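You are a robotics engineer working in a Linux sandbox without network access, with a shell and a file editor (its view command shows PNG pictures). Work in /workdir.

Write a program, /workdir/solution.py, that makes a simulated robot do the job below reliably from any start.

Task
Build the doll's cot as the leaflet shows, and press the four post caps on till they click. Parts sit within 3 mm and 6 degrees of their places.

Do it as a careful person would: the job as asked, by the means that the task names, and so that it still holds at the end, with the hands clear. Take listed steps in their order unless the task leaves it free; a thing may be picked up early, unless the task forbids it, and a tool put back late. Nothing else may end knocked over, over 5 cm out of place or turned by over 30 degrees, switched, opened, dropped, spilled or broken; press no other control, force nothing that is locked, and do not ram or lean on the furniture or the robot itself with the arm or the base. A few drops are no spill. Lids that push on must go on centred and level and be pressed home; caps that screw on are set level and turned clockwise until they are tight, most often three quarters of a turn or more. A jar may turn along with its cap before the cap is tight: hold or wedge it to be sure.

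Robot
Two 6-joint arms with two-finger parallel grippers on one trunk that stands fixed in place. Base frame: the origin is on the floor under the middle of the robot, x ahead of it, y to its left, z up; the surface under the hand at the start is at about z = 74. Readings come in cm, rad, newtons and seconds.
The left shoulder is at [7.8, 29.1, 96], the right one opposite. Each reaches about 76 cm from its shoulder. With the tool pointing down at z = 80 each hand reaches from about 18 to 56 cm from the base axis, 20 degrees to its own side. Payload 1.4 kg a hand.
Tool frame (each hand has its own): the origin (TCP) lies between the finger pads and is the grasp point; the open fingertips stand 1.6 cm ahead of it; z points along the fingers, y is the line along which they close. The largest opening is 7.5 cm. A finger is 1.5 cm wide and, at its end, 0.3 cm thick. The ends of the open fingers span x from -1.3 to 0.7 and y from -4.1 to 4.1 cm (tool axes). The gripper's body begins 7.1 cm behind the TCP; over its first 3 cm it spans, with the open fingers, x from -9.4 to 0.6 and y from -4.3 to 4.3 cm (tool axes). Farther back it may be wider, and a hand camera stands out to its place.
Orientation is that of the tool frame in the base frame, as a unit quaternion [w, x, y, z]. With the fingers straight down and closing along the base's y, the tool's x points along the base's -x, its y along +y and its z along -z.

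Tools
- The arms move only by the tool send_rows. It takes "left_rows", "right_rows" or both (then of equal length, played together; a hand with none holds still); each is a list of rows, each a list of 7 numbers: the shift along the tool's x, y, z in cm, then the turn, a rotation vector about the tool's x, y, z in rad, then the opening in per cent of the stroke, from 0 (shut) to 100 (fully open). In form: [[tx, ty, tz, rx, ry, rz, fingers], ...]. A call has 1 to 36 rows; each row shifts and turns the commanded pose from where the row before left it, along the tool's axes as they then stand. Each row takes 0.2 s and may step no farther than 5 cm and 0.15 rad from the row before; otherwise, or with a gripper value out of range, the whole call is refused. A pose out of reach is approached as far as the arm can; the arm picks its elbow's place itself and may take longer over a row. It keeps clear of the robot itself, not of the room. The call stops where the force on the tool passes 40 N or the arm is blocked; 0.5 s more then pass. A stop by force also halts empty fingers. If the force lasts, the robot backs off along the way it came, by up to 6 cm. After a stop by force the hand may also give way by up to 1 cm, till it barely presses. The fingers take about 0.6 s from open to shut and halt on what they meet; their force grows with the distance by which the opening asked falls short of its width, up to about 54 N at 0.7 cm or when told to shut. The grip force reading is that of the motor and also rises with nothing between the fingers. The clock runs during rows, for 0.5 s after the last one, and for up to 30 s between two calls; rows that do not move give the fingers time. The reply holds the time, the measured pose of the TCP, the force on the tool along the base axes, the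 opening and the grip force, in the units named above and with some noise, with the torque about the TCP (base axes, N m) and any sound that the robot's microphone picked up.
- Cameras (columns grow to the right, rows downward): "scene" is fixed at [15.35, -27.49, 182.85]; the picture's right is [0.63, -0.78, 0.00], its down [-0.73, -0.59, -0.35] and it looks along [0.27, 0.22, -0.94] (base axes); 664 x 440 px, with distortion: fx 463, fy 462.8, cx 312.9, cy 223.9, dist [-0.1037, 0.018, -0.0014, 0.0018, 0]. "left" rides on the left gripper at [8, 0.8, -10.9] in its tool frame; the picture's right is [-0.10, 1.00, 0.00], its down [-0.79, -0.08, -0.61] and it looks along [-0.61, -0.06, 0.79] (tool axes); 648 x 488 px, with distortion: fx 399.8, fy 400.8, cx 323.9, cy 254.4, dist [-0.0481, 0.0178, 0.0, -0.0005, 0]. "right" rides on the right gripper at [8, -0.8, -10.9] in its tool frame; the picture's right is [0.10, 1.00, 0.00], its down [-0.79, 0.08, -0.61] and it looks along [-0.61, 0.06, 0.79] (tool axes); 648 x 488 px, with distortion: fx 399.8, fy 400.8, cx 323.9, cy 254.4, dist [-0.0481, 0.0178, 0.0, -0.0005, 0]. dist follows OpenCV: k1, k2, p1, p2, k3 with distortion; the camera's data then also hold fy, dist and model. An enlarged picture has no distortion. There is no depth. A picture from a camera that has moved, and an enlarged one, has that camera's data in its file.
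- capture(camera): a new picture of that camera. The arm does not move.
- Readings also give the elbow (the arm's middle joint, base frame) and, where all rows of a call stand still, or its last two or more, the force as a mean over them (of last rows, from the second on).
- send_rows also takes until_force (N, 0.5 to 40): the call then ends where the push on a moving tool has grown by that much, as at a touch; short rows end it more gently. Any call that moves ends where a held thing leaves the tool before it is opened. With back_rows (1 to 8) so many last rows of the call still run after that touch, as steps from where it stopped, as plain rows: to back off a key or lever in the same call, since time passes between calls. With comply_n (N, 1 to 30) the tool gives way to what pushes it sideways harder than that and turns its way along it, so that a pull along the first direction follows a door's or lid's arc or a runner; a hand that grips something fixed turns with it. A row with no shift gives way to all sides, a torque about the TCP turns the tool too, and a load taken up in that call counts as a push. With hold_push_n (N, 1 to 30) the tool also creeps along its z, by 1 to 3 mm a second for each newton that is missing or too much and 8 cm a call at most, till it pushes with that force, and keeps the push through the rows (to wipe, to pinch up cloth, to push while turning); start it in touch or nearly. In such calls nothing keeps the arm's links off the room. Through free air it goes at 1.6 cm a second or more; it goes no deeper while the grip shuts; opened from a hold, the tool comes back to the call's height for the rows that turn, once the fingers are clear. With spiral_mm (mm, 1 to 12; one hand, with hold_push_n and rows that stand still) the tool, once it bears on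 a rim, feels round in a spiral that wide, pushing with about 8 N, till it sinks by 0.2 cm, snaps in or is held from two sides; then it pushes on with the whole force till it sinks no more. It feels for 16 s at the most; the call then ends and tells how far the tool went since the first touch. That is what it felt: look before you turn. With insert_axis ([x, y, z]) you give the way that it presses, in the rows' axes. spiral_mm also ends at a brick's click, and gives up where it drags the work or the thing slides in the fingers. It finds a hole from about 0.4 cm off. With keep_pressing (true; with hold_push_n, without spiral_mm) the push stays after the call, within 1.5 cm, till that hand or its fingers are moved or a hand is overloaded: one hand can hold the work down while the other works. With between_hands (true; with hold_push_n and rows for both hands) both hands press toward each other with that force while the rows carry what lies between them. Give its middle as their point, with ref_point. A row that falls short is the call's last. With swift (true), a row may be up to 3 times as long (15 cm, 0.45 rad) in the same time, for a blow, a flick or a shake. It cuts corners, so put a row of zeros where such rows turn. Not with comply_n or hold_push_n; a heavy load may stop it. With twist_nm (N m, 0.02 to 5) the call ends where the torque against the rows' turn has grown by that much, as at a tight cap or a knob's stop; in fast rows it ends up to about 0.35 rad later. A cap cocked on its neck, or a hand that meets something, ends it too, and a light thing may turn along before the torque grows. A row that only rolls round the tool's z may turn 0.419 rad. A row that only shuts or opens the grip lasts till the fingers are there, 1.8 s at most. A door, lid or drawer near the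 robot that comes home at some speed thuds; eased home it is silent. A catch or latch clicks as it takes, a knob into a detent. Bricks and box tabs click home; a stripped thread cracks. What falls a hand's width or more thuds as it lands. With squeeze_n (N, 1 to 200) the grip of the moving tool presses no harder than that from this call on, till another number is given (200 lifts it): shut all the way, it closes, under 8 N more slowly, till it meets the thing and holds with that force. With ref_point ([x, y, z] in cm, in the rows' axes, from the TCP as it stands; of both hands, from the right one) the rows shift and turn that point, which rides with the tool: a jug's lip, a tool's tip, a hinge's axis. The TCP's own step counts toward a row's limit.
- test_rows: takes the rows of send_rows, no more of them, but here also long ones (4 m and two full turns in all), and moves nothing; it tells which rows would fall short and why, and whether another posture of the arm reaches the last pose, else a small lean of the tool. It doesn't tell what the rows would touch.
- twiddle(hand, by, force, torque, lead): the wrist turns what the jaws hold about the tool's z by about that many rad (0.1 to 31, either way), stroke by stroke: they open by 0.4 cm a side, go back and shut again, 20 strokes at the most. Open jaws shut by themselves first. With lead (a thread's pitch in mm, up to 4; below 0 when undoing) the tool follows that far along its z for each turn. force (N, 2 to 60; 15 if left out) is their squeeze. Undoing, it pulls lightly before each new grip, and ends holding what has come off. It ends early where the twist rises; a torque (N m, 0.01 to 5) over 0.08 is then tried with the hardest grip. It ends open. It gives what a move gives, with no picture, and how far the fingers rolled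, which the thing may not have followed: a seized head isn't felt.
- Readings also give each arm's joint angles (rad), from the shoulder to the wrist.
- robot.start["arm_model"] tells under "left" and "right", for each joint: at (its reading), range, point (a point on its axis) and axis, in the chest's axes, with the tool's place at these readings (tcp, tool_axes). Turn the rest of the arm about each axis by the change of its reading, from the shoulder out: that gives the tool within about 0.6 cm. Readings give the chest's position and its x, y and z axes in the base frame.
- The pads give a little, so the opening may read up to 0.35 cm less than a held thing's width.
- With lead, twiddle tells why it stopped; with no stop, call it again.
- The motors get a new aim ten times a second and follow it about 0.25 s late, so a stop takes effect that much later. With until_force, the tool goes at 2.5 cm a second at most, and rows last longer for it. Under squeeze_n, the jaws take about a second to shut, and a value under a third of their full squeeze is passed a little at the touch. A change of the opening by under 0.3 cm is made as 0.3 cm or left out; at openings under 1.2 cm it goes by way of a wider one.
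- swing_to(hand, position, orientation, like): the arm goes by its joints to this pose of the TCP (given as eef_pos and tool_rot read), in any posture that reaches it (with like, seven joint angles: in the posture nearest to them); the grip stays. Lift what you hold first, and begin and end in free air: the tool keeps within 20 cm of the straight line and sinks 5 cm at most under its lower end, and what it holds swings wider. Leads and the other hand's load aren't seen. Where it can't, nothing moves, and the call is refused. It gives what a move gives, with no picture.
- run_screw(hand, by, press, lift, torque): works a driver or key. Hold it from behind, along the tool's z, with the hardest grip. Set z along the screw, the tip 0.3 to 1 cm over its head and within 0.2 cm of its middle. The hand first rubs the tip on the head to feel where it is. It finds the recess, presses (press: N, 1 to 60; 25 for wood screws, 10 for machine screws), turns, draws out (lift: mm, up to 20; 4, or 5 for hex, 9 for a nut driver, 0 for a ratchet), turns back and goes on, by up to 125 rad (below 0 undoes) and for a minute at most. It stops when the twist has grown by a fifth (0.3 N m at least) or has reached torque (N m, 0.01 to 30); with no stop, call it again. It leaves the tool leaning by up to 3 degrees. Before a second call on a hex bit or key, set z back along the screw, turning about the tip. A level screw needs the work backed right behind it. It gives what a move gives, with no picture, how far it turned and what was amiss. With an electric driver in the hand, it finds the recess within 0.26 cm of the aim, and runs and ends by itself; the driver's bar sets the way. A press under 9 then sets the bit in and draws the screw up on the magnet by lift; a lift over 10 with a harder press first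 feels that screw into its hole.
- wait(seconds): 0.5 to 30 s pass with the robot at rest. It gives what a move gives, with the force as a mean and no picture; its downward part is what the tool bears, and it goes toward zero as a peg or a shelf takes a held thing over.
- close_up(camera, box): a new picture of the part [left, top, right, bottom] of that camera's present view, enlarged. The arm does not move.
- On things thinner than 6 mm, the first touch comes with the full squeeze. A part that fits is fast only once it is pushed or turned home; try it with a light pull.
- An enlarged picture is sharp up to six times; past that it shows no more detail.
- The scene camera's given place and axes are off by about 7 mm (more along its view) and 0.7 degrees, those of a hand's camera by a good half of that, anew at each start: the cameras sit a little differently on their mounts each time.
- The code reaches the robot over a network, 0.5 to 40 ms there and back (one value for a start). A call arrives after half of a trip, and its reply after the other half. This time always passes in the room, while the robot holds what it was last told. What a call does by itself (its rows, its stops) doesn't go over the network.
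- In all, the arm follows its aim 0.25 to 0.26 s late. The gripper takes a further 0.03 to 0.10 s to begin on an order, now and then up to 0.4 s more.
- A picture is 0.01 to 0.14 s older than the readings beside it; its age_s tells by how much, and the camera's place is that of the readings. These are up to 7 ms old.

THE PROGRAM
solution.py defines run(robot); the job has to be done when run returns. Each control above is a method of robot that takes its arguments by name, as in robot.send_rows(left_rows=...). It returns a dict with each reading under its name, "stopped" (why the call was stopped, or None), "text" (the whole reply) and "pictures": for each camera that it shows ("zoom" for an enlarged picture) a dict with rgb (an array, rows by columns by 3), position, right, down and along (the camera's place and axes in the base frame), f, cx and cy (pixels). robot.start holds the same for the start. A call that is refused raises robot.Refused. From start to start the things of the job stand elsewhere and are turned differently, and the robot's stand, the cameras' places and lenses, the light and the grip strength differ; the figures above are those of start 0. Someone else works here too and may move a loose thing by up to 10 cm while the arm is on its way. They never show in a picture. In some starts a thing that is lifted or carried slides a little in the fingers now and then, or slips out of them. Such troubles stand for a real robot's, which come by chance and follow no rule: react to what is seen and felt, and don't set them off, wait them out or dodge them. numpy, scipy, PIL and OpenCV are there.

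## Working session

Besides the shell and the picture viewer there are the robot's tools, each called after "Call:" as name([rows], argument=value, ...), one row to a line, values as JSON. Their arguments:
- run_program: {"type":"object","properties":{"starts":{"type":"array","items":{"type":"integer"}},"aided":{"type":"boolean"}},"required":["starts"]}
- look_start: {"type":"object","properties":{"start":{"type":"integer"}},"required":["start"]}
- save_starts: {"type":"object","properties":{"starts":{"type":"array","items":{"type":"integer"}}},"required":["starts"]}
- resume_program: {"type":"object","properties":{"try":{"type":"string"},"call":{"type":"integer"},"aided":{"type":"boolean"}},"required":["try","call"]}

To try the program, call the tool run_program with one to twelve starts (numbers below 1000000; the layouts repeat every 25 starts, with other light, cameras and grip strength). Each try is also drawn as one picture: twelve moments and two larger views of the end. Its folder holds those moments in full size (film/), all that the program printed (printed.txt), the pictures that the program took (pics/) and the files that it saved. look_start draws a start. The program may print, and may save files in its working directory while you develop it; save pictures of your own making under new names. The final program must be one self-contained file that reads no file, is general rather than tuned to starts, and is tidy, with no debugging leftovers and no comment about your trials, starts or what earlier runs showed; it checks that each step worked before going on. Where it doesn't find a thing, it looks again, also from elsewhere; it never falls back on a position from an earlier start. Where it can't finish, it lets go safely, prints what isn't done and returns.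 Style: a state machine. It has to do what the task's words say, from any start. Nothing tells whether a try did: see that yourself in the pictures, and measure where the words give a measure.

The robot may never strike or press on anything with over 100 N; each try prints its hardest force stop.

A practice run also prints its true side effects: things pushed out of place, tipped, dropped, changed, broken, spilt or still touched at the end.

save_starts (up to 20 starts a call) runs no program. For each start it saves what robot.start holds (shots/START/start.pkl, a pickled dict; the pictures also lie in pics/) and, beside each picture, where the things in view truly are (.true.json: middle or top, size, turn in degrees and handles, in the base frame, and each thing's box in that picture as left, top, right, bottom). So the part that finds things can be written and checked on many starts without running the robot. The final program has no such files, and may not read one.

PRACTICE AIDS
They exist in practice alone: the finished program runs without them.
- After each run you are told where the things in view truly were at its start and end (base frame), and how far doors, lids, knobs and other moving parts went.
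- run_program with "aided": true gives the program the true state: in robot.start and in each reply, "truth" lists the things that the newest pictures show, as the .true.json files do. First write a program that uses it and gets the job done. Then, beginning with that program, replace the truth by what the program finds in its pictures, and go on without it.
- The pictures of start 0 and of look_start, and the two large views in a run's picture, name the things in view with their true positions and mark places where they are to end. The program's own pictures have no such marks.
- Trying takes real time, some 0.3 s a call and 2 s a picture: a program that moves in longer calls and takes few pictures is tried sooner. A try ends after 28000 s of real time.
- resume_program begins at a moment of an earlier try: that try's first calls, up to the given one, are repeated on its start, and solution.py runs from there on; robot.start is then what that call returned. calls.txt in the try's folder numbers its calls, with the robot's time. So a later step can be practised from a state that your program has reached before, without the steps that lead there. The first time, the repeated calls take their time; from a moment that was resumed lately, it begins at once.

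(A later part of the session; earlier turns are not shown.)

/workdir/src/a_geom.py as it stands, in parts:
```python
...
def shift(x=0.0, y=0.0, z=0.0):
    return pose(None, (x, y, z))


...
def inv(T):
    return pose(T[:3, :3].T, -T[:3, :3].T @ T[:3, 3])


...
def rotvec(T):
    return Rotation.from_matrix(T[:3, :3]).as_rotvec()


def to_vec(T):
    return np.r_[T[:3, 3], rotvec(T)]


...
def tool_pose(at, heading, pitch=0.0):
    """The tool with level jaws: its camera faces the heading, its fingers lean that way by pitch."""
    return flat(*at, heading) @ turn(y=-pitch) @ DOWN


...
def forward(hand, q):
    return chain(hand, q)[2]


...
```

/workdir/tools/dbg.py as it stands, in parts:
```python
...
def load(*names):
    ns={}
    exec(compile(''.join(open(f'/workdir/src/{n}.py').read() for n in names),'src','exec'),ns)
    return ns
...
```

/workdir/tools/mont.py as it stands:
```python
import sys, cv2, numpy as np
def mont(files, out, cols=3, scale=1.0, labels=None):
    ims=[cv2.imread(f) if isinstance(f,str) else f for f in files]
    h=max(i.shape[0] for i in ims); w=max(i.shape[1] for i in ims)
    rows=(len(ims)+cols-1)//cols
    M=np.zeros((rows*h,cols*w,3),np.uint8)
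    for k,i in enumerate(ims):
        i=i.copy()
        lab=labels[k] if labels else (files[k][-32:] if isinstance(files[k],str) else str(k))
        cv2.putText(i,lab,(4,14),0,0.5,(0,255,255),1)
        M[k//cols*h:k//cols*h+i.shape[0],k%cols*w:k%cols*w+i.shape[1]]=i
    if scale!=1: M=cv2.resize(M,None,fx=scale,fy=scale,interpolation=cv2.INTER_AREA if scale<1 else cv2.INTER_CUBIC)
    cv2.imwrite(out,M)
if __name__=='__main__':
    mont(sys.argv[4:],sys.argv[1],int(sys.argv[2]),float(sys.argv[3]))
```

View /workdir/start0/pics/000_scene.png

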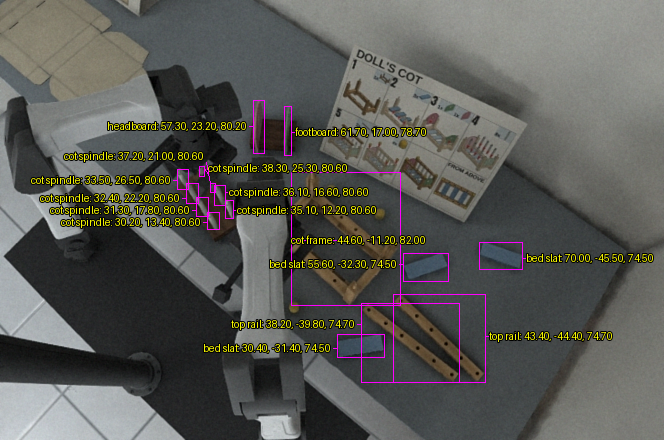

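Call:
run_program(starts=[9,12], aided=true)

```text
start 9: the program ran to its end; ended at 117 s after 122 calls; force stops 0; side effects: none; picture: runs/010_start9/film.png
truly, at the start (base frame, cm): cot frame middle [43.0, -3.6, 82.0], turned -82.0 degrees; bed slat middle [48.6, -28.9, 74.5], turned 90.0 degrees; bed slat middle [54.5, -39.6, 74.5], turned -18.0 degrees; bed slat middle [62.4, -51.3, 74.5], turned -90.0 degrees; headboard middle [62.3, 26.8, 80.2], turned -124.0 degrees; footboard middle [58.1, 20.5, 78.7], turned -124.0 degrees; cot spindle middle [31.0, 36.2, 80.6], turned -161.0 degrees; cot spindle middle [32.4, 31.9, 80.6], turned -161.0 degrees; cot spindle middle [33.9, 27.7, 80.6], turned -161.0 degrees; cot spindle middle [35.3, 23.4, 80.6], turned -161.0 degrees; cot spindle middle [35.7, 37.8, 80.6], turned -161.0 degrees; cot spindle middle [37.2, 33.5, 80.6], turned -161.0 degrees; cot spindle middle [38.6, 29.3, 80.6], turned -161.0 degrees; cot spindle middle [40.1, 25.0, 80.6], turned -161.0 degrees; top rail middle [38.0, -34.5, 74.7], turned -90.0 degrees; top rail middle [28.7, -22.7, 74.7], turned -92.0 degrees
truly, at the end (base frame, cm): cot frame middle [43.0, -3.6, 82.0], turned -82.0 degrees; bed slat middle [48.6, -28.9, 74.5], turned 90.0 degrees; bed slat middle [54.5, -39.6, 74.5], turned -18.0 degrees; bed slat middle [62.4, -51.3, 74.5], turned -90.0 degrees; headboard middle [62.3, 26.8, 80.2], turned -124.0 degrees; footboard middle [58.1, 20.5, 78.7], turned -124.0 degrees; cot spindle middle [31.0, 36.2, 80.6], turned -161.0 degrees; cot spindle middle [32.4, 31.9, 80.6], turned -161.0 degrees; cot spindle middle [33.9, 27.7, 80.6], turned -161.0 degrees; cot spindle middle [35.3,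 23.4, 80.6], turned -161.0 degrees; cot spindle middle [35.7, 37.8, 80.6], turned -161.0 degrees; cot spindle middle [37.2, 33.5, 80.6], turned -161.0 degrees; cot spindle middle [38.6, 29.3, 80.6], turned -161.0 degrees; cot spindle middle [40.1, 25.0, 80.6], turned -161.0 degrees; top rail middle [38.0, -34.5, 74.7], turned -90.0 degrees; top rail middle [28.7, -22.7, 74.7], turned -92.0 degrees

start 12: the program ran to its end; ended at 118 s after 122 calls; force stops 0; side effects: none; picture: runs/010_start12/film.png
truly, at the start (base frame, cm): cot frame middle [53.4, -4.0, 82.0], turned 90.0 degrees; bed slat middle [63.2, -25.8, 74.5], turned -86.0 degrees; bed slat middle [65.6, -34.4, 74.5], turned -112.0 degrees; bed slat middle [64.2, -46.7, 74.5], turned 21.0 degrees; headboard middle [57.4, 24.3, 80.2], turned -97.0 degrees; footboard middle [56.5, 16.8, 78.7], turned -97.0 degrees; cot spindle middle [40.5, 37.5, 80.6], turned -179.0 degrees; cot spindle middle [40.6, 33.0, 80.6], turned -179.0 degrees; cot spindle middle [40.7, 28.5, 80.6], turned -179.0 degrees; cot spindle middle [40.8, 24.0, 80.6], turned -179.0 degrees; cot spindle middle [45.5, 37.6, 80.6], turned -179.0 degrees; cot spindle middle [45.6, 33.1, 80.6], turned -179.0 degrees; cot spindle middle [45.7, 28.6, 80.6], turned -179.0 degrees; cot spindle middle [45.8, 24.1, 80.6], turned -179.0 degrees; top rail middle [38.4, -37.6, 74.7], turned 71.0 degrees; top rail middle [52.0, -41.8, 74.7], turned 97.0 degrees
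truly, at the end (base frame, cm): cot frame middle [53.4, -4.0, 82.0], turned 90.0 degrees; bed slat middle [63.2, -25.8, 74.5], turned -86.0 degrees; bed slat middle [65.6, -34.4, 74.5], turned -112.0 degrees; bed slat middle [64.2, -46.7, 74.5], turned 21.0 degrees; headboard middle [57.4, 24.3, 80.2], turned -97.0 degrees; footboard middle [56.5, 16.8, 78.7], turned -97.0 degrees; cot spindle middle [40.5, 37.5, 80.6], turned -179.0 degrees; cot spindle middle [40.6, 33.0, 80.6], turned -179.0 degrees; cot spindle middle [40.7, 28.5, 80.6], turned -179.0 degrees; cot spindle middle [40.8, 24.0, 80.6], turned -179.0 degrees; cot spindle middle [45.5, 37.6, 80.6], turned -179.0 degrees; cot spindle middle [45.6, 33.1, 80.6], turned -179.0 degrees; cot spindle middle [45.7, 28.6, 80.6], turned -179.0 degrees; cot spindle middle [45.8, 24.1, 80.6], turned -179.0 degrees; top rail middle [38.4, -37.6, 74.7], turned 71.0 degrees; top rail middle [52.0, -41.8, 74.7], turned 97.0 degrees
```

```bash
cd /workdir && cat > /tmp/fr.py <<'E'
import pickle,numpy as np,cv2
np.set_printoptions(precision=2,suppress=True,linewidth=170)
ims=[]
for s in (9,12):
    o=pickle.load(open(f'runs/010_start{s}/log.pkl','rb'))
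    n=len(o)//2
    for half in (o[:n],o[n:]):
        qc=np.degrees([x[0] for x in half]); qr=np.degrees([x[1] for x in half])
        row=[]
        for j in range(6):
            im=np.full((260,260,3),255,np.uint8)
            c=qc[:,j]-qc[0,j]; r=qr[:,j]-qc[0,j]
            k=(60 if j<3 else 30)
            P=lambda a,b:(int(130+a*k),int(130-b*k))
            cv2.line(im,P(-3*(1+(j>2)),-3*(1+(j>2))),P(3*(1+(j>2)),3*(1+(j>2))),(200,200,200))
            m=c[:37].mean()
            for i in range(36): cv2.line(im,P(c[i]-m,r[i]-m),P(c[i+1]-m,r[i+1]-m),(255,0,0) if i<12 else (0,0,255) if i<24 else (0,150,0)); cv2.circle(im,P(c[i]-m,r[i]-m),2,(0,0,0),-1)
            row.append(im)
        ims.append(np.hstack(row))
        if s==9 or half is not None:
            print('---',s)
            e=qc-qr
            for i in [0,6,12,18,24,30,36]+list(range(37,len(half))):
                if i<37 or (i-37)%3!=1: print(i,e[i],np.array(half[i][2]))
cv2.imwrite('view/a.png',np.vstack(ims))
E
python3 /tmp/fr.py | head -50
```

```text
--- 9
0 [ 0.02 -0.    0.   -0.    0.    0.02] [3.4 0.1 0.9]
6 [ 0.56  0.98 -0.59  1.24  0.59  0.97] [ 0.1 -0.6  0.2]
12 [ 0.78  1.39 -0.36  1.25  0.79  1.04] [0.9 0.2 1. ]
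18 [ 0.13  0.5  -1.    0.07 -0.23  0.21] [-0.2  1.1 -0.4]
24 [ 0.11  0.16 -1.28  0.54 -0.1   0.14] [ 0.1 -0.4 -0.6]
30 [ 0.76  1.09 -0.57  1.15  0.89  1.14] [-0.2 -0.8  0.9]
36 [ 0.76  1.58 -0.8   1.52  0.66  0.92] [-2.7 -0.3  1. ]
37 [ 0.07  0.21 -1.65  0.53  0.07  0.1 ] [-0.9  1.2 -1.9]
39 [ 0.14  0.21 -1.48  0.53 -0.12  0.07] [ 0.6  0.8 -1.5]
40 [ 0.64  1.62 -0.58  1.15  0.65  1.15] [-3.9 -0.3  0.1]
42 [ 0.71  1.52 -0.68  1.22  0.75  1.21] [-1.  -0.9 -0.4]
43 [ 0.06 -0.1  -1.35  0.28 -0.14  0.11] [-0.3  0.9 -3.1]
45 [ 0.07 -0.13 -1.28  0.24 -0.14  0.12] [ 0.4  0.7 -2.2]
46 [ 0.83  1.35 -0.22  1.3   0.6   1.1 ] [-3.4 -0.4  1.4]
48 [ 0.75  1.4  -0.26  1.04  0.64  0.9 ] [-1.2 -0.9  0.7]
49 [ 0.13  0.21 -1.44  0.62 -0.12  0.51] [-3.3  1.1 -1.7]
51 [ 0.14  0.18 -1.36  0.56 -0.12  0.52] [ 0.   1.3 -2.1]
52 [ 0.93  1.3  -0.24  1.29  0.93  0.94] [2.4 0.1 1.7]
54 [ 0.9   1.33 -0.32  1.35  0.92  0.91] [0.3 0.2 0.5]
55 [ 0.12  0.01 -1.39  0.39  0.01  0.22] [-2.3  0.8 -2.6]
57 [ 0.86  1.18 -0.12  0.99  0.74  0.89] [ 0.8 -1.   0.7]
58 [ 0.83  1.19 -0.16  1.02  0.73  0.86] [0.1 0.2 0.2]
--- 9
0 [ 0.01 -0.    0.01 -0.    0.01  0.01] [-3.8  0.8  0.2]
6 [0.56 0.09 0.4  0.86 0.3  0.1 ] [ 1.6 -0.2  2.3]
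12 [0.57 0.18 0.6  0.88 0.07 0.  ] [-0.4  0.3  0.8]
18 [ 0.04 -0.6  -0.08  0.5  -0.52 -0.49] [2.4 0.  0.8]
24 [ 0.05 -1.42 -0.44  0.58 -0.69 -0.65] [-0.4  0.  -1.5]
30 [ 0.6  -0.69  0.65  0.58  0.2   0.31] [ 1.5 -0.7  0.9]
36 [ 0.62  0.07  0.72  0.52 -0.03  0.09] [-1.6  0.1  1.1]
37 [ 0.07 -2.02  0.08 -0.62 -0.73 -0.48] [-1.4  1.1 -2.3]
39 [ 0.08 -1.97  0.03 -0.52 -0.71 -0.48] [ 0.6  0.2 -2.1]
40 [0.48 0.01 0.74 0.66 0.15 0.  ] [-7.6  0.6 -0.2]
42 [ 0.46 -0.12  0.93  0.34  0.13 -0.01] [-2.9  0.3  0.4]
43 [-0.01 -1.57 -1.1   0.31 -0.84 -0.75] [ 1.3 -0.1 -2.2]
45 [-0.   -1.65 -0.58  0.08 -0.75 -0.53] [ 0.4  1.2 -0.6]
46 [ 0.43  0.03  0.58  0.81 -0.24 -0.05] [ 3.4 -0.3  1. ]
48 [ 0.4  -0.06  0.69  0.69 -0.26 -0.07] [ 1.6 -0.9  0.6]
49 [-0.15 -1.04 -0.58 -0.33 -0.99 -0.66] [-2.5  1.  -1.9]
51 [-0.13 -1.08 -0.44 -0.43 -0.98 -0.64] [-1.5  1.  -0.5]
52 [ 0.68  0.12  0.35  1.04  0.17 -0.15] [-2.4 -0.3  0.6]
54 [ 0.65 -0.04  0.63  0.7   0.18 -0.06] [ 1.4 -0.7  0.5]
55 [-0.18 -1.52 -0.66 -0.   -1.14 -0.8 ] [-5.4  2.1 -3.3]
57 [ 0.48  0.17  0.59  0.66 -0.06  0.08] [-5.8  0.1  0.1]
58 [0.52 0.23 0.5  0.69 0.1  0.18] [-2.2 -0.1  0.8]
--- 12
0 [ 0.    0.02 -0.03  0.01  0.    0.  ] [3.  0.  0.3]
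6 [0.35 0.31 0.37 0.65 0.82 0.86] [-0.5  0.   1.5]
12 [0.47 0.15 0.57 0.23 0.9  0.99] [ 2.3 -1.1  0.6]
```

View /workdir/view/a.png

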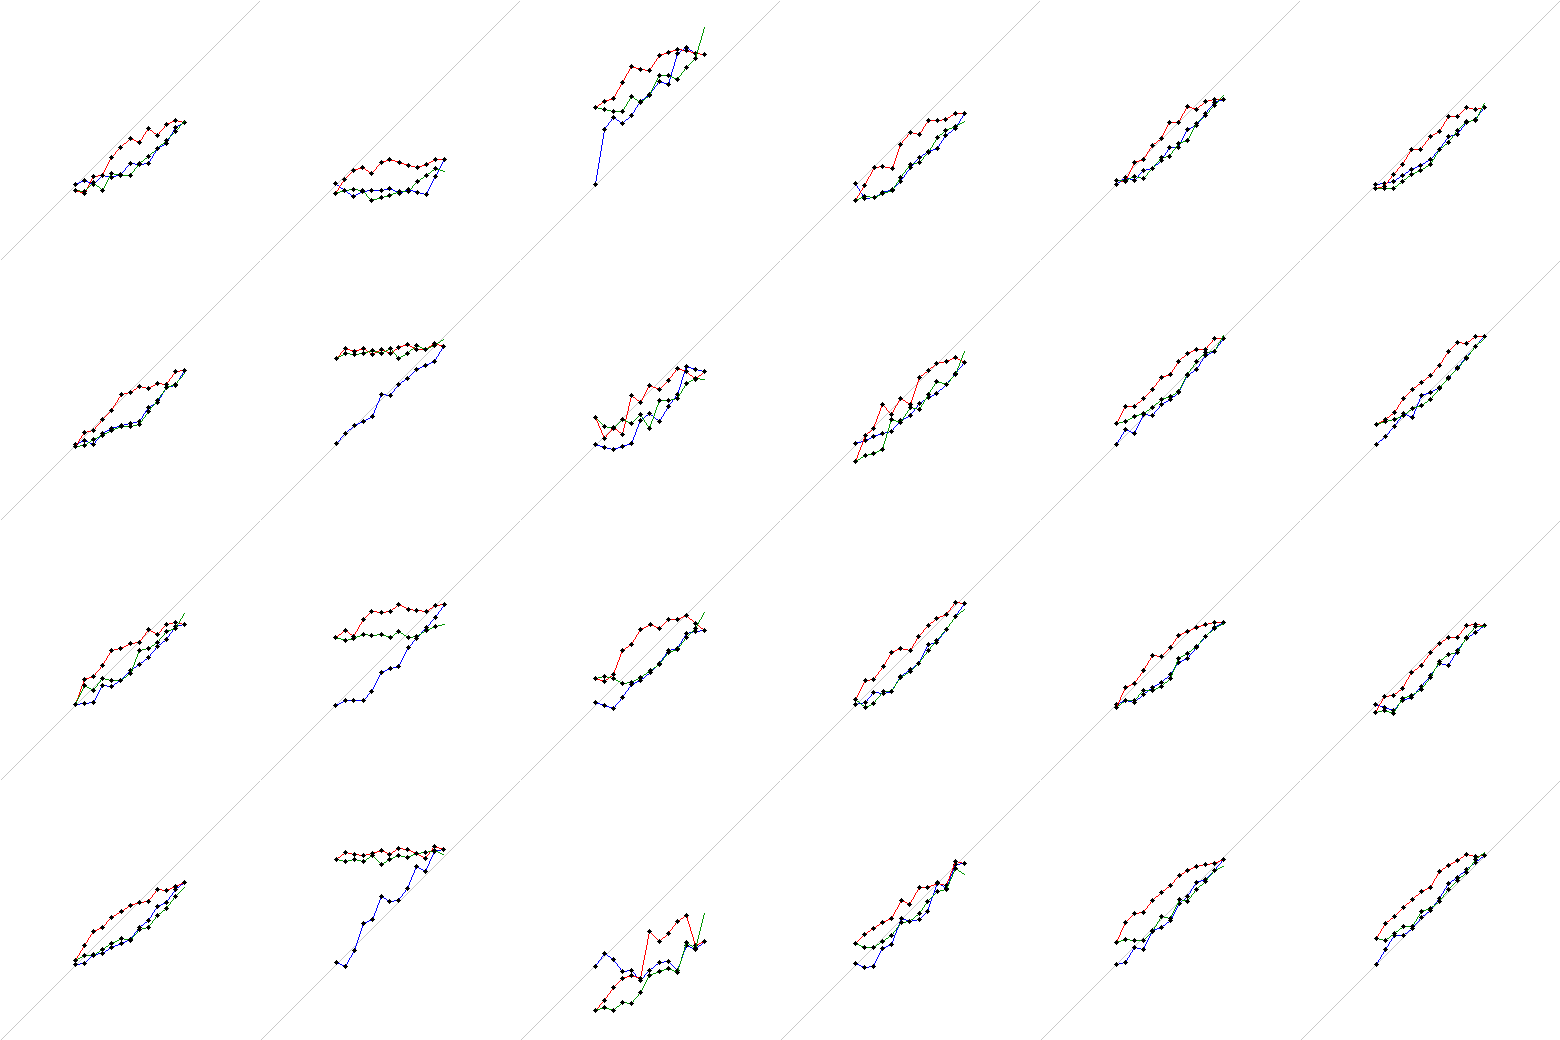

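```bash
cd /workdir && cat > /tmp/fr2.py <<'E'
import sys; sys.path.insert(0,'tools')
from dbg import *
ns=load('a_geom'); globals().update(ns)
for s in (9,):
    o=pickle.load(open(f'runs/010_start{s}/log.pkl','rb'))
    for i in list(range(1,14))+list(range(37,59)):
        A=forward('right',o[i-1][1]); B=forward('right',o[i][1]); C=forward('right',o[i][0])
        print(i,(B[:3,3]-A[:3,3]),np.degrees(rotvec(B@inv(A))),'lag',C[:3,3]-B[:3,3],np.degrees(rotvec(C@inv(B))))
l=pickle.load(open('runs/008_start8/log.pkl','rb'))
for e in l[5:8]:
    print({k:v for k,v in e['r'].items() if k.startswith('right') or k.startswith('left')})
    print({k:v for k,v in e['pic'].items() if k!='rgb'})
E
python3 /tmp/fr2.py
```

```text
1 [-0.31  0.03 -0.33] [-0.148  0.344 -0.022] lag [0.072 0.042 0.161] [ 0.022  0.306 -0.195]
2 [-0.12  0.01 -0.03] [ 0.118  0.126 -0.096] lag [-0.047  0.093  0.025] [-0.227  0.83  -0.313]
3 [-0.03  0.01 -0.01] [-0.232  0.206 -0.141] lag [-0.257  0.142 -0.128] [-0.131  1.271 -0.386]
4 [-0.12 -0.01 -0.07] [ 0.007  0.244 -0.234] lag [-0.378  0.211 -0.218] [-0.279  1.673 -0.362]
5 [-0.27  0.   -0.12] [-0.153  0.571 -0.131] lag [-0.349  0.268 -0.254] [-0.274  1.746 -0.44 ]
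6 [-0.27  0.04 -0.07] [-0.275  0.66  -0.134] lag [-0.321  0.284 -0.337] [-0.153  1.728 -0.515]
7 [-0.26  0.04 -0.06] [ 0.112  0.481 -0.332] lag [-0.304  0.299 -0.427] [-0.42   1.89  -0.384]
8 [-0.1  -0.11 -0.02] [-0.431  0.318 -0.513] lag [-0.448  0.463 -0.554] [-0.143  2.212 -0.079]
9 [-0.32  0.15 -0.19] [-0.061  0.567  0.117] lag [-0.373  0.366 -0.508] [-0.253  2.284 -0.397]
10 [-0.25 -0.   -0.03] [-0.239  0.563 -0.371] lag [-0.367  0.418 -0.619] [-0.181  2.358 -0.228]
11 [-0.07  0.07 -0.12] [-0.277  0.447  0.083] lag [-0.543  0.398 -0.636] [-0.086  2.545 -0.512]
12 [-0.26  0.08 -0.16] [ 0.081  0.806 -0.327] lag [-0.529  0.367 -0.611] [-0.349  2.373 -0.375]
13 [-0.    0.02 -0.  ] [-0.011 -0.     0.114] lag [-0.283  0.298 -0.476] [-0.155  1.739 -0.296]
37 [ 3.69 -0.76  2.11] [ 2.589 -9.685  4.07 ] lag [ 0.675 -0.073  0.636] [-0.171 -0.88  -0.042]
38 [ 0.07 -0.1   0.07] [-0.079 -0.122 -0.135] lag [0.605 0.027 0.566] [-0.093 -0.757  0.093]
39 [ 0.01 -0.01  0.01] [-0.112 -0.013 -0.021] lag [0.595 0.037 0.556] [ 0.019 -0.744  0.115]
40 [-3.78  0.92 -2.08] [-2.455  9.92  -3.595] lag [-0.399  0.317 -0.651] [-0.209  2.268 -0.595]
41 [-0.05 -0.02 -0.09] [0.104 0.123 0.011] lag [-0.349  0.337 -0.561] [-0.315  2.145 -0.603]
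42 [ 0.    0.01 -0.01] [0. 0. 0.] lag [-0.349  0.327 -0.551] [-0.315  2.145 -0.603]
43 [ 1.87 -0.33  0.62] [ 1.577 -4.381  1.86 ] lag [ 0.69 -0.01  0.65] [ 0.002 -1.172 -0.011]
44 [-0.   -0.01  0.  ] [ 0.  0. -0.] lag [0.69 0.   0.65] [ 0.002 -1.172 -0.011]
45 [0.02 0.   0.01] [-0.  0.  0.] lag [0.67 0.   0.64] [ 0.002 -1.172 -0.011]
46 [-1.62  0.2  -0.53] [-1.74   4.023 -2.121] lag [-0.619  0.467 -0.651] [-0.13   2.504 -0.358]
47 [-0.11  0.08  0.02] [ 0.106  0.248 -0.112] lag [-0.509  0.387 -0.671] [-0.234  2.257 -0.244]
48 [-0.01  0.01 -0.01] [-0.  0.  0.] lag [-0.499  0.377 -0.661] [-0.234  2.257 -0.244]
49 [ 0.89 -0.13  0.02] [ 0.945 -2.25   1.707] lag [0.562 0.081 0.482] [ 0.157 -0.6   -0.341]
50 [ 0.01 -0.01  0.01] [-0. -0. -0.] lag [0.552 0.091 0.472] [ 0.157 -0.6   -0.341]
51 [ 0.01 -0.    0.01] [ 0. -0.  0.] lag [0.542 0.091 0.462] [ 0.157 -0.6   -0.341]
52 [-0.81  0.1  -0.09] [-0.684  2.046 -1.797] lag [-0.599  0.417 -0.611] [-0.488  2.467 -0.146]
53 [-0.01  0.01 -0.01] [ 0. -0.  0.] lag [-0.589  0.407 -0.601] [-0.488  2.467 -0.146]
54 [-0.01  0.01 -0.01] [ 0. -0. -0.] lag [-0.579  0.397 -0.591] [-0.488  2.467 -0.146]
55 [ 5.83 -1.55  4.11] [  2.733 -16.178   6.662] lag [ 0.573 -0.007  0.696] [-0.091 -0.941 -0.072]
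56 [ 0.01 -0.03  0.01] [ 0.015 -0.11  -0.003] lag [0.563 0.023 0.686] [-0.107 -0.83  -0.07 ]
57 [-5.9   1.56 -4.12] [-2.9   16.613 -6.682] lag [-0.519  0.417 -0.591] [-0.347  2.134 -0.138]
58 [-0.01  0.02 -0.01] [-0. -0.  0.] lag [-0.509  0.397 -0.581] [-0.347  2.134 -0.138]
{'left_eef_pos': [13.98, 55.06, 99.83], 'left_tool_rot': [0.078, -0.564, 0.82, 0.057], 'left_ft_force': [0.4, 1.4, 0.8], 'left_mean force': [0.94, 1.45, 0.81], 'left_moment': [0.0, 0.05, 0.02], 'left_opening': 0.0, 'left_finger_force': 40.0, 'left_joint angles': [-1.258, -0.045, 0.0, 1.78, 1.211, 1.566, -0.052], 'left_elbow': [6.31, 30.8, 122.39], 'right_eef_pos': [13.94, -55.13, 99.98], 'right_tool_rot': [0.077, 0.563, 0.821, -0.055], 'right_ft_force': [1.8, -2.5, 0.3], 'right_mean force': [1.3, -2.09, 1.12], 'right_moment': [0.0, 0.04, -0.01], 'right_opening': 7.5, 'right_finger_force': 0.1, 'right_joint angles': [-1.26, -0.038, 0.0, 1.77, 1.22, 1.564, -0.058], 'right_elbow': [6.29, -30.9, 122.4], "left joints allow a turn about the tool's z of": [2.094, -2.269]}
{'position': array([  9.68,  46.01, 109.22]), 'right': array([-0.895,  0.445,  0.024]), 'down': array([0.309, 0.582, 0.753]), 'along': array([ 0.321,  0.681, -0.658]), 'f': 399.8, 'cx': 323.9, 'cy': 254.4, 'fy': 400.8, 'dist': array([-0.048,  0.018,  0.   , -0.001,  0.   ]), 'model': 'radial', 'age_s': 0.031}
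{'left_eef_pos': [13.98, 55.06, 99.83], 'left_tool_rot': [0.078, -0.564, 0.82, 0.057], 'left_ft_force': [0.4, 1.4, 0.8], 'left_mean force': [0.94, 1.45, 0.81], 'left_moment': [0.0, 0.05, 0.02], 'left_opening': 0.0, 'left_finger_force': 40.0, 'left_joint angles': [-1.258, -0.045, 0.0, 1.78, 1.211, 1.566, -0.052], 'left_elbow': [6.31, 30.8, 122.39], 'right_eef_pos': [13.94, -55.13, 99.98], 'right_tool_rot': [0.077, 0.563, 0.821, -0.055], 'right_ft_force': [1.8, -2.5, 0.3], 'right_mean force': [1.3, -2.09, 1.12], 'right_moment': [0.0, 0.04, -0.01], 'right_opening': 7.5, 'right_finger_force': 0.1, 'right_joint angles': [-1.26, -0.038, 0.0, 1.77, 1.22, 1.564, -0.058], 'right_elbow': [6.29, -30.9, 122.4], "left joints allow a turn about the tool's z of": [2.094, -2.269]}
{'position': array([  9.68,  46.01, 109.22]), 'right': array([-0.895,  0.445,  0.024]), 'down': array([0.309, 0.582, 0.753]), 'along': array([ 0.321,  0.681, -0.658]), 'f': 789.9, 'cx': 323.5, 'cy': 264.6, 'age_s': 0.027}
{'left_eef_pos': [35.33, 4.86, 102.71], 'left_tool_rot': [0.2, 0.657, 0.704, -0.181], 'left_ft_force': [2.1, -0.1, 1.2], 'left_moment': [0.11, 0.05, 0.09], 'left_opening': 0.0, 'left_finger_force': 40.3, 'left_joint angles': [0.613, 0.218, 0.0, 1.421, 1.131, 1.161, -0.812], 'left_elbow': [12.31, 25.6, 121.81], 'right_eef_pos': [13.91, -55.11, 99.96], 'right_tool_rot': [0.077, 0.563, 0.821, -0.055], 'right_ft_force': [1.4, -2.0, 1.2], 'right_moment': [-0.02, 0.02, -0.03], 'right_opening': 7.5, 'right_finger_force': 0.0, 'right_joint angles': [-1.26, -0.04, 0.0, 1.772, 1.22, 1.564, -0.058], 'right_elbow': [6.29, -30.9, 122.4], "left joints allow a turn about the tool's z of": [1.222, -2.967]}
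{'position': array([ 35.14,  17.44, 108.12]), 'right': array([ 0.998, -0.014,  0.059]), 'down': array([-0.059, -0.36 ,  0.931]), 'along': array([ 0.008, -0.933, -0.36 ]), 'f': 399.8, 'cx': 323.9, 'cy': 254.4, 'fy': 400.8, 'dist': array([-0.048,  0.018,  0.   , -0.001,  0.   ]), 'model': 'radial', 'age_s': 0.027}
```

```bash
cd /workdir && cat > /tmp/exp.py <<'E'
def run(robot):
    a=A(robot); h="right"; out=[]
    def rec(tag,aim):
        out.append(dict(tag=tag,aim=aim.copy(),T=a.T(h),r={k:v for k,v in a.r.items() if k not in("pictures","truth")}))
    for at,hd,p in (((42,-54),-0.6,0.0),((47,-52),-0.5,0.5)):
        a.op[h]=0
        T=tool_pose((*at,84),hd,p); a.r=robot.swing_to(hand=h,position=list(T[:3,3]),orientation=list(np.roll(Rotation.from_matrix(T[:3,:3]).as_quat(),1)))
        aim=T; rec("swing",aim)
        def go(dz,n=1,still=0,tag="",**k):
            nonlocal aim
            d=to_vec(inv(aim)@shift(z=dz/n)@aim)
            a.r=robot.send_rows(right_rows=[[float(v) for v in d]+[0]]*n+[[0,0,0,0,0,0,0]]*still,**k); aim=shift(z=dz)@aim; rec(tag,aim)
        go(0,1,3,"shut"); go(-5,5,3,"down")
        for i in range(12):
            go(-0.7,1,3,"step")
            if a.r["stopped"] or a.r["right_mean force"][2]>25: break
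        for i in range(5): go(0.7,1,3,"back")
        go(7,5,3,"up")
        go(-10,30,0,"until",until_force=4); go(0,1,3,"after"); go(-0.7,1,3,"after"); go(3,3,3,"up3")
        go(0,20,0,"hold",hold_push_n=15,insert_axis=list(aim[:3,:3].T@[0,0,-1.]));go(0,1,3,"after"); go(5,5,3,"up5"); go(5,5,3,"up5")
    pickle.dump(out,open("log.pkl","wb"))
E
cat src/a_geom.py tools/expbase.py /tmp/exp.py > solution.py
```

```text
(no output)
```

Call:
run_program(starts=[9,34], aided=true)

```text
start 9: the program ran to its end; ended at 89 s after 57 calls; force stops 0; side effects: none; picture: runs/011_start9/film.png
truly, at the start (base frame, cm): cot frame middle [43.0, -3.6, 82.0], turned -82.0 degrees; bed slat middle [48.6, -28.9, 74.5], turned 90.0 degrees; bed slat middle [54.5, -39.6, 74.5], turned -18.0 degrees; bed slat middle [62.4, -51.3, 74.5], turned -90.0 degrees; headboard middle [62.3, 26.8, 80.2], turned -124.0 degrees; footboard middle [58.1, 20.5, 78.7], turned -124.0 degrees; cot spindle middle [31.0, 36.2, 80.6], turned -161.0 degrees; cot spindle middle [32.4, 31.9, 80.6], turned -161.0 degrees; cot spindle middle [33.9, 27.7, 80.6], turned -161.0 degrees; cot spindle middle [35.3, 23.4, 80.6], turned -161.0 degrees; cot spindle middle [35.7, 37.8, 80.6], turned -161.0 degrees; cot spindle middle [37.2, 33.5, 80.6], turned -161.0 degrees; cot spindle middle [38.6, 29.3, 80.6], turned -161.0 degrees; cot spindle middle [40.1, 25.0, 80.6], turned -161.0 degrees; top rail middle [38.0, -34.5, 74.7], turned -90.0 degrees; top rail middle [28.7, -22.7, 74.7], turned -92.0 degrees
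truly, at the end (base frame, cm): cot frame middle [43.0, -3.6, 82.0], turned -82.0 degrees; bed slat middle [48.6, -28.9, 74.5], turned 90.0 degrees; bed slat middle [54.5, -39.6, 74.5], turned -18.0 degrees; bed slat middle [62.4, -51.3, 74.5], turned -90.0 degrees; headboard middle [62.3, 26.8, 80.2], turned -124.0 degrees; footboard middle [58.1, 20.5, 78.7], turned -124.0 degrees; cot spindle middle [31.0, 36.2, 80.6], turned -161.0 degrees; cot spindle middle [32.4, 31.9, 80.6], turned -161.0 degrees; cot spindle middle [33.9, 27.7, 80.6], turned -161.0 degrees; cot spindle middle [35.3, 23.4, 80.6], turned -161.0 degrees; cot spindle middle [35.7, 37.8, 80.6], turned -161.0 degrees; cot spindle middle [37.2, 33.5, 80.6], turned -161.0 degrees; cot spindle middle [38.6, 29.3, 80.6], turned -161.0 degrees; cot spindle middle [40.1, 25.0, 80.6], turned -161.0 degrees; top rail middle [38.0, -34.5, 74.7], turned -90.0 degrees; top rail middle [28.7, -22.7, 74.7], turned -92.0 degrees

start 34: the program ran to its end; ended at 94 s after 58 calls; force stops 0; side effects: none; picture: runs/011_start34/film.png
truly, at the start (base frame, cm): cot frame middle [43.0, -3.6, 82.0], turned -82.0 degrees; bed slat middle [48.6, -28.9, 74.5], turned 90.0 degrees; bed slat middle [54.5, -39.6, 74.5], turned -18.0 degrees; bed slat middle [62.4, -51.3, 74.5], turned -90.0 degrees; headboard middle [62.3, 26.8, 80.2], turned -124.0 degrees; footboard middle [58.1, 20.5, 78.7], turned -124.0 degrees; cot spindle middle [31.0, 36.2, 80.6], turned -161.0 degrees; cot spindle middle [32.4, 31.9, 80.6], turned -161.0 degrees; cot spindle middle [33.9, 27.7, 80.6], turned -161.0 degrees; cot spindle middle [35.3, 23.4, 80.6], turned -161.0 degrees; cot spindle middle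 [35.7, 37.8, 80.6], turned -161.0 degrees; cot spindle middle [37.2, 33.5, 80.6], turned -161.0 degrees; cot spindle middle [38.6, 29.3, 80.6], turned -161.0 degrees; cot spindle middle [40.1, 25.0, 80.6], turned -161.0 degrees; top rail middle [38.0, -34.5, 74.7], turned -90.0 degrees; top rail middle [28.7, -22.7, 74.7], turned -92.0 degrees
truly, at the end (base frame, cm): cot frame middle [43.0, -3.6, 82.0], turned -82.0 degrees; bed slat middle [48.6, -28.9, 74.5], turned 90.0 degrees; bed slat middle [54.5, -39.6, 74.5], turned -18.0 degrees; bed slat middle [62.4, -51.3, 74.5], turned -90.0 degrees; headboard middle [62.3, 26.8, 80.2], turned -124.0 degrees; footboard middle [58.1, 20.5, 78.7], turned -124.0 degrees; cot spindle middle [31.0, 36.2, 80.6], turned -161.0 degrees; cot spindle middle [32.4, 31.9, 80.6], turned -161.0 degrees; cot spindle middle [33.9, 27.7, 80.6], turned -161.0 degrees; cot spindle middle [35.3, 23.4, 80.6], turned -161.0 degrees; cot spindle middle [35.7, 37.8, 80.6], turned -161.0 degrees; cot spindle middle [37.2, 33.5, 80.6], turned -161.0 degrees; cot spindle middle [38.6, 29.3, 80.6], turned -161.0 degrees; cot spindle middle [40.1, 25.0, 80.6], turned -161.0 degrees; top rail middle [38.0, -34.5, 74.7], turned -90.0 degrees; top rail middle [28.7, -22.7, 74.7], turned -92.0 degrees
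```

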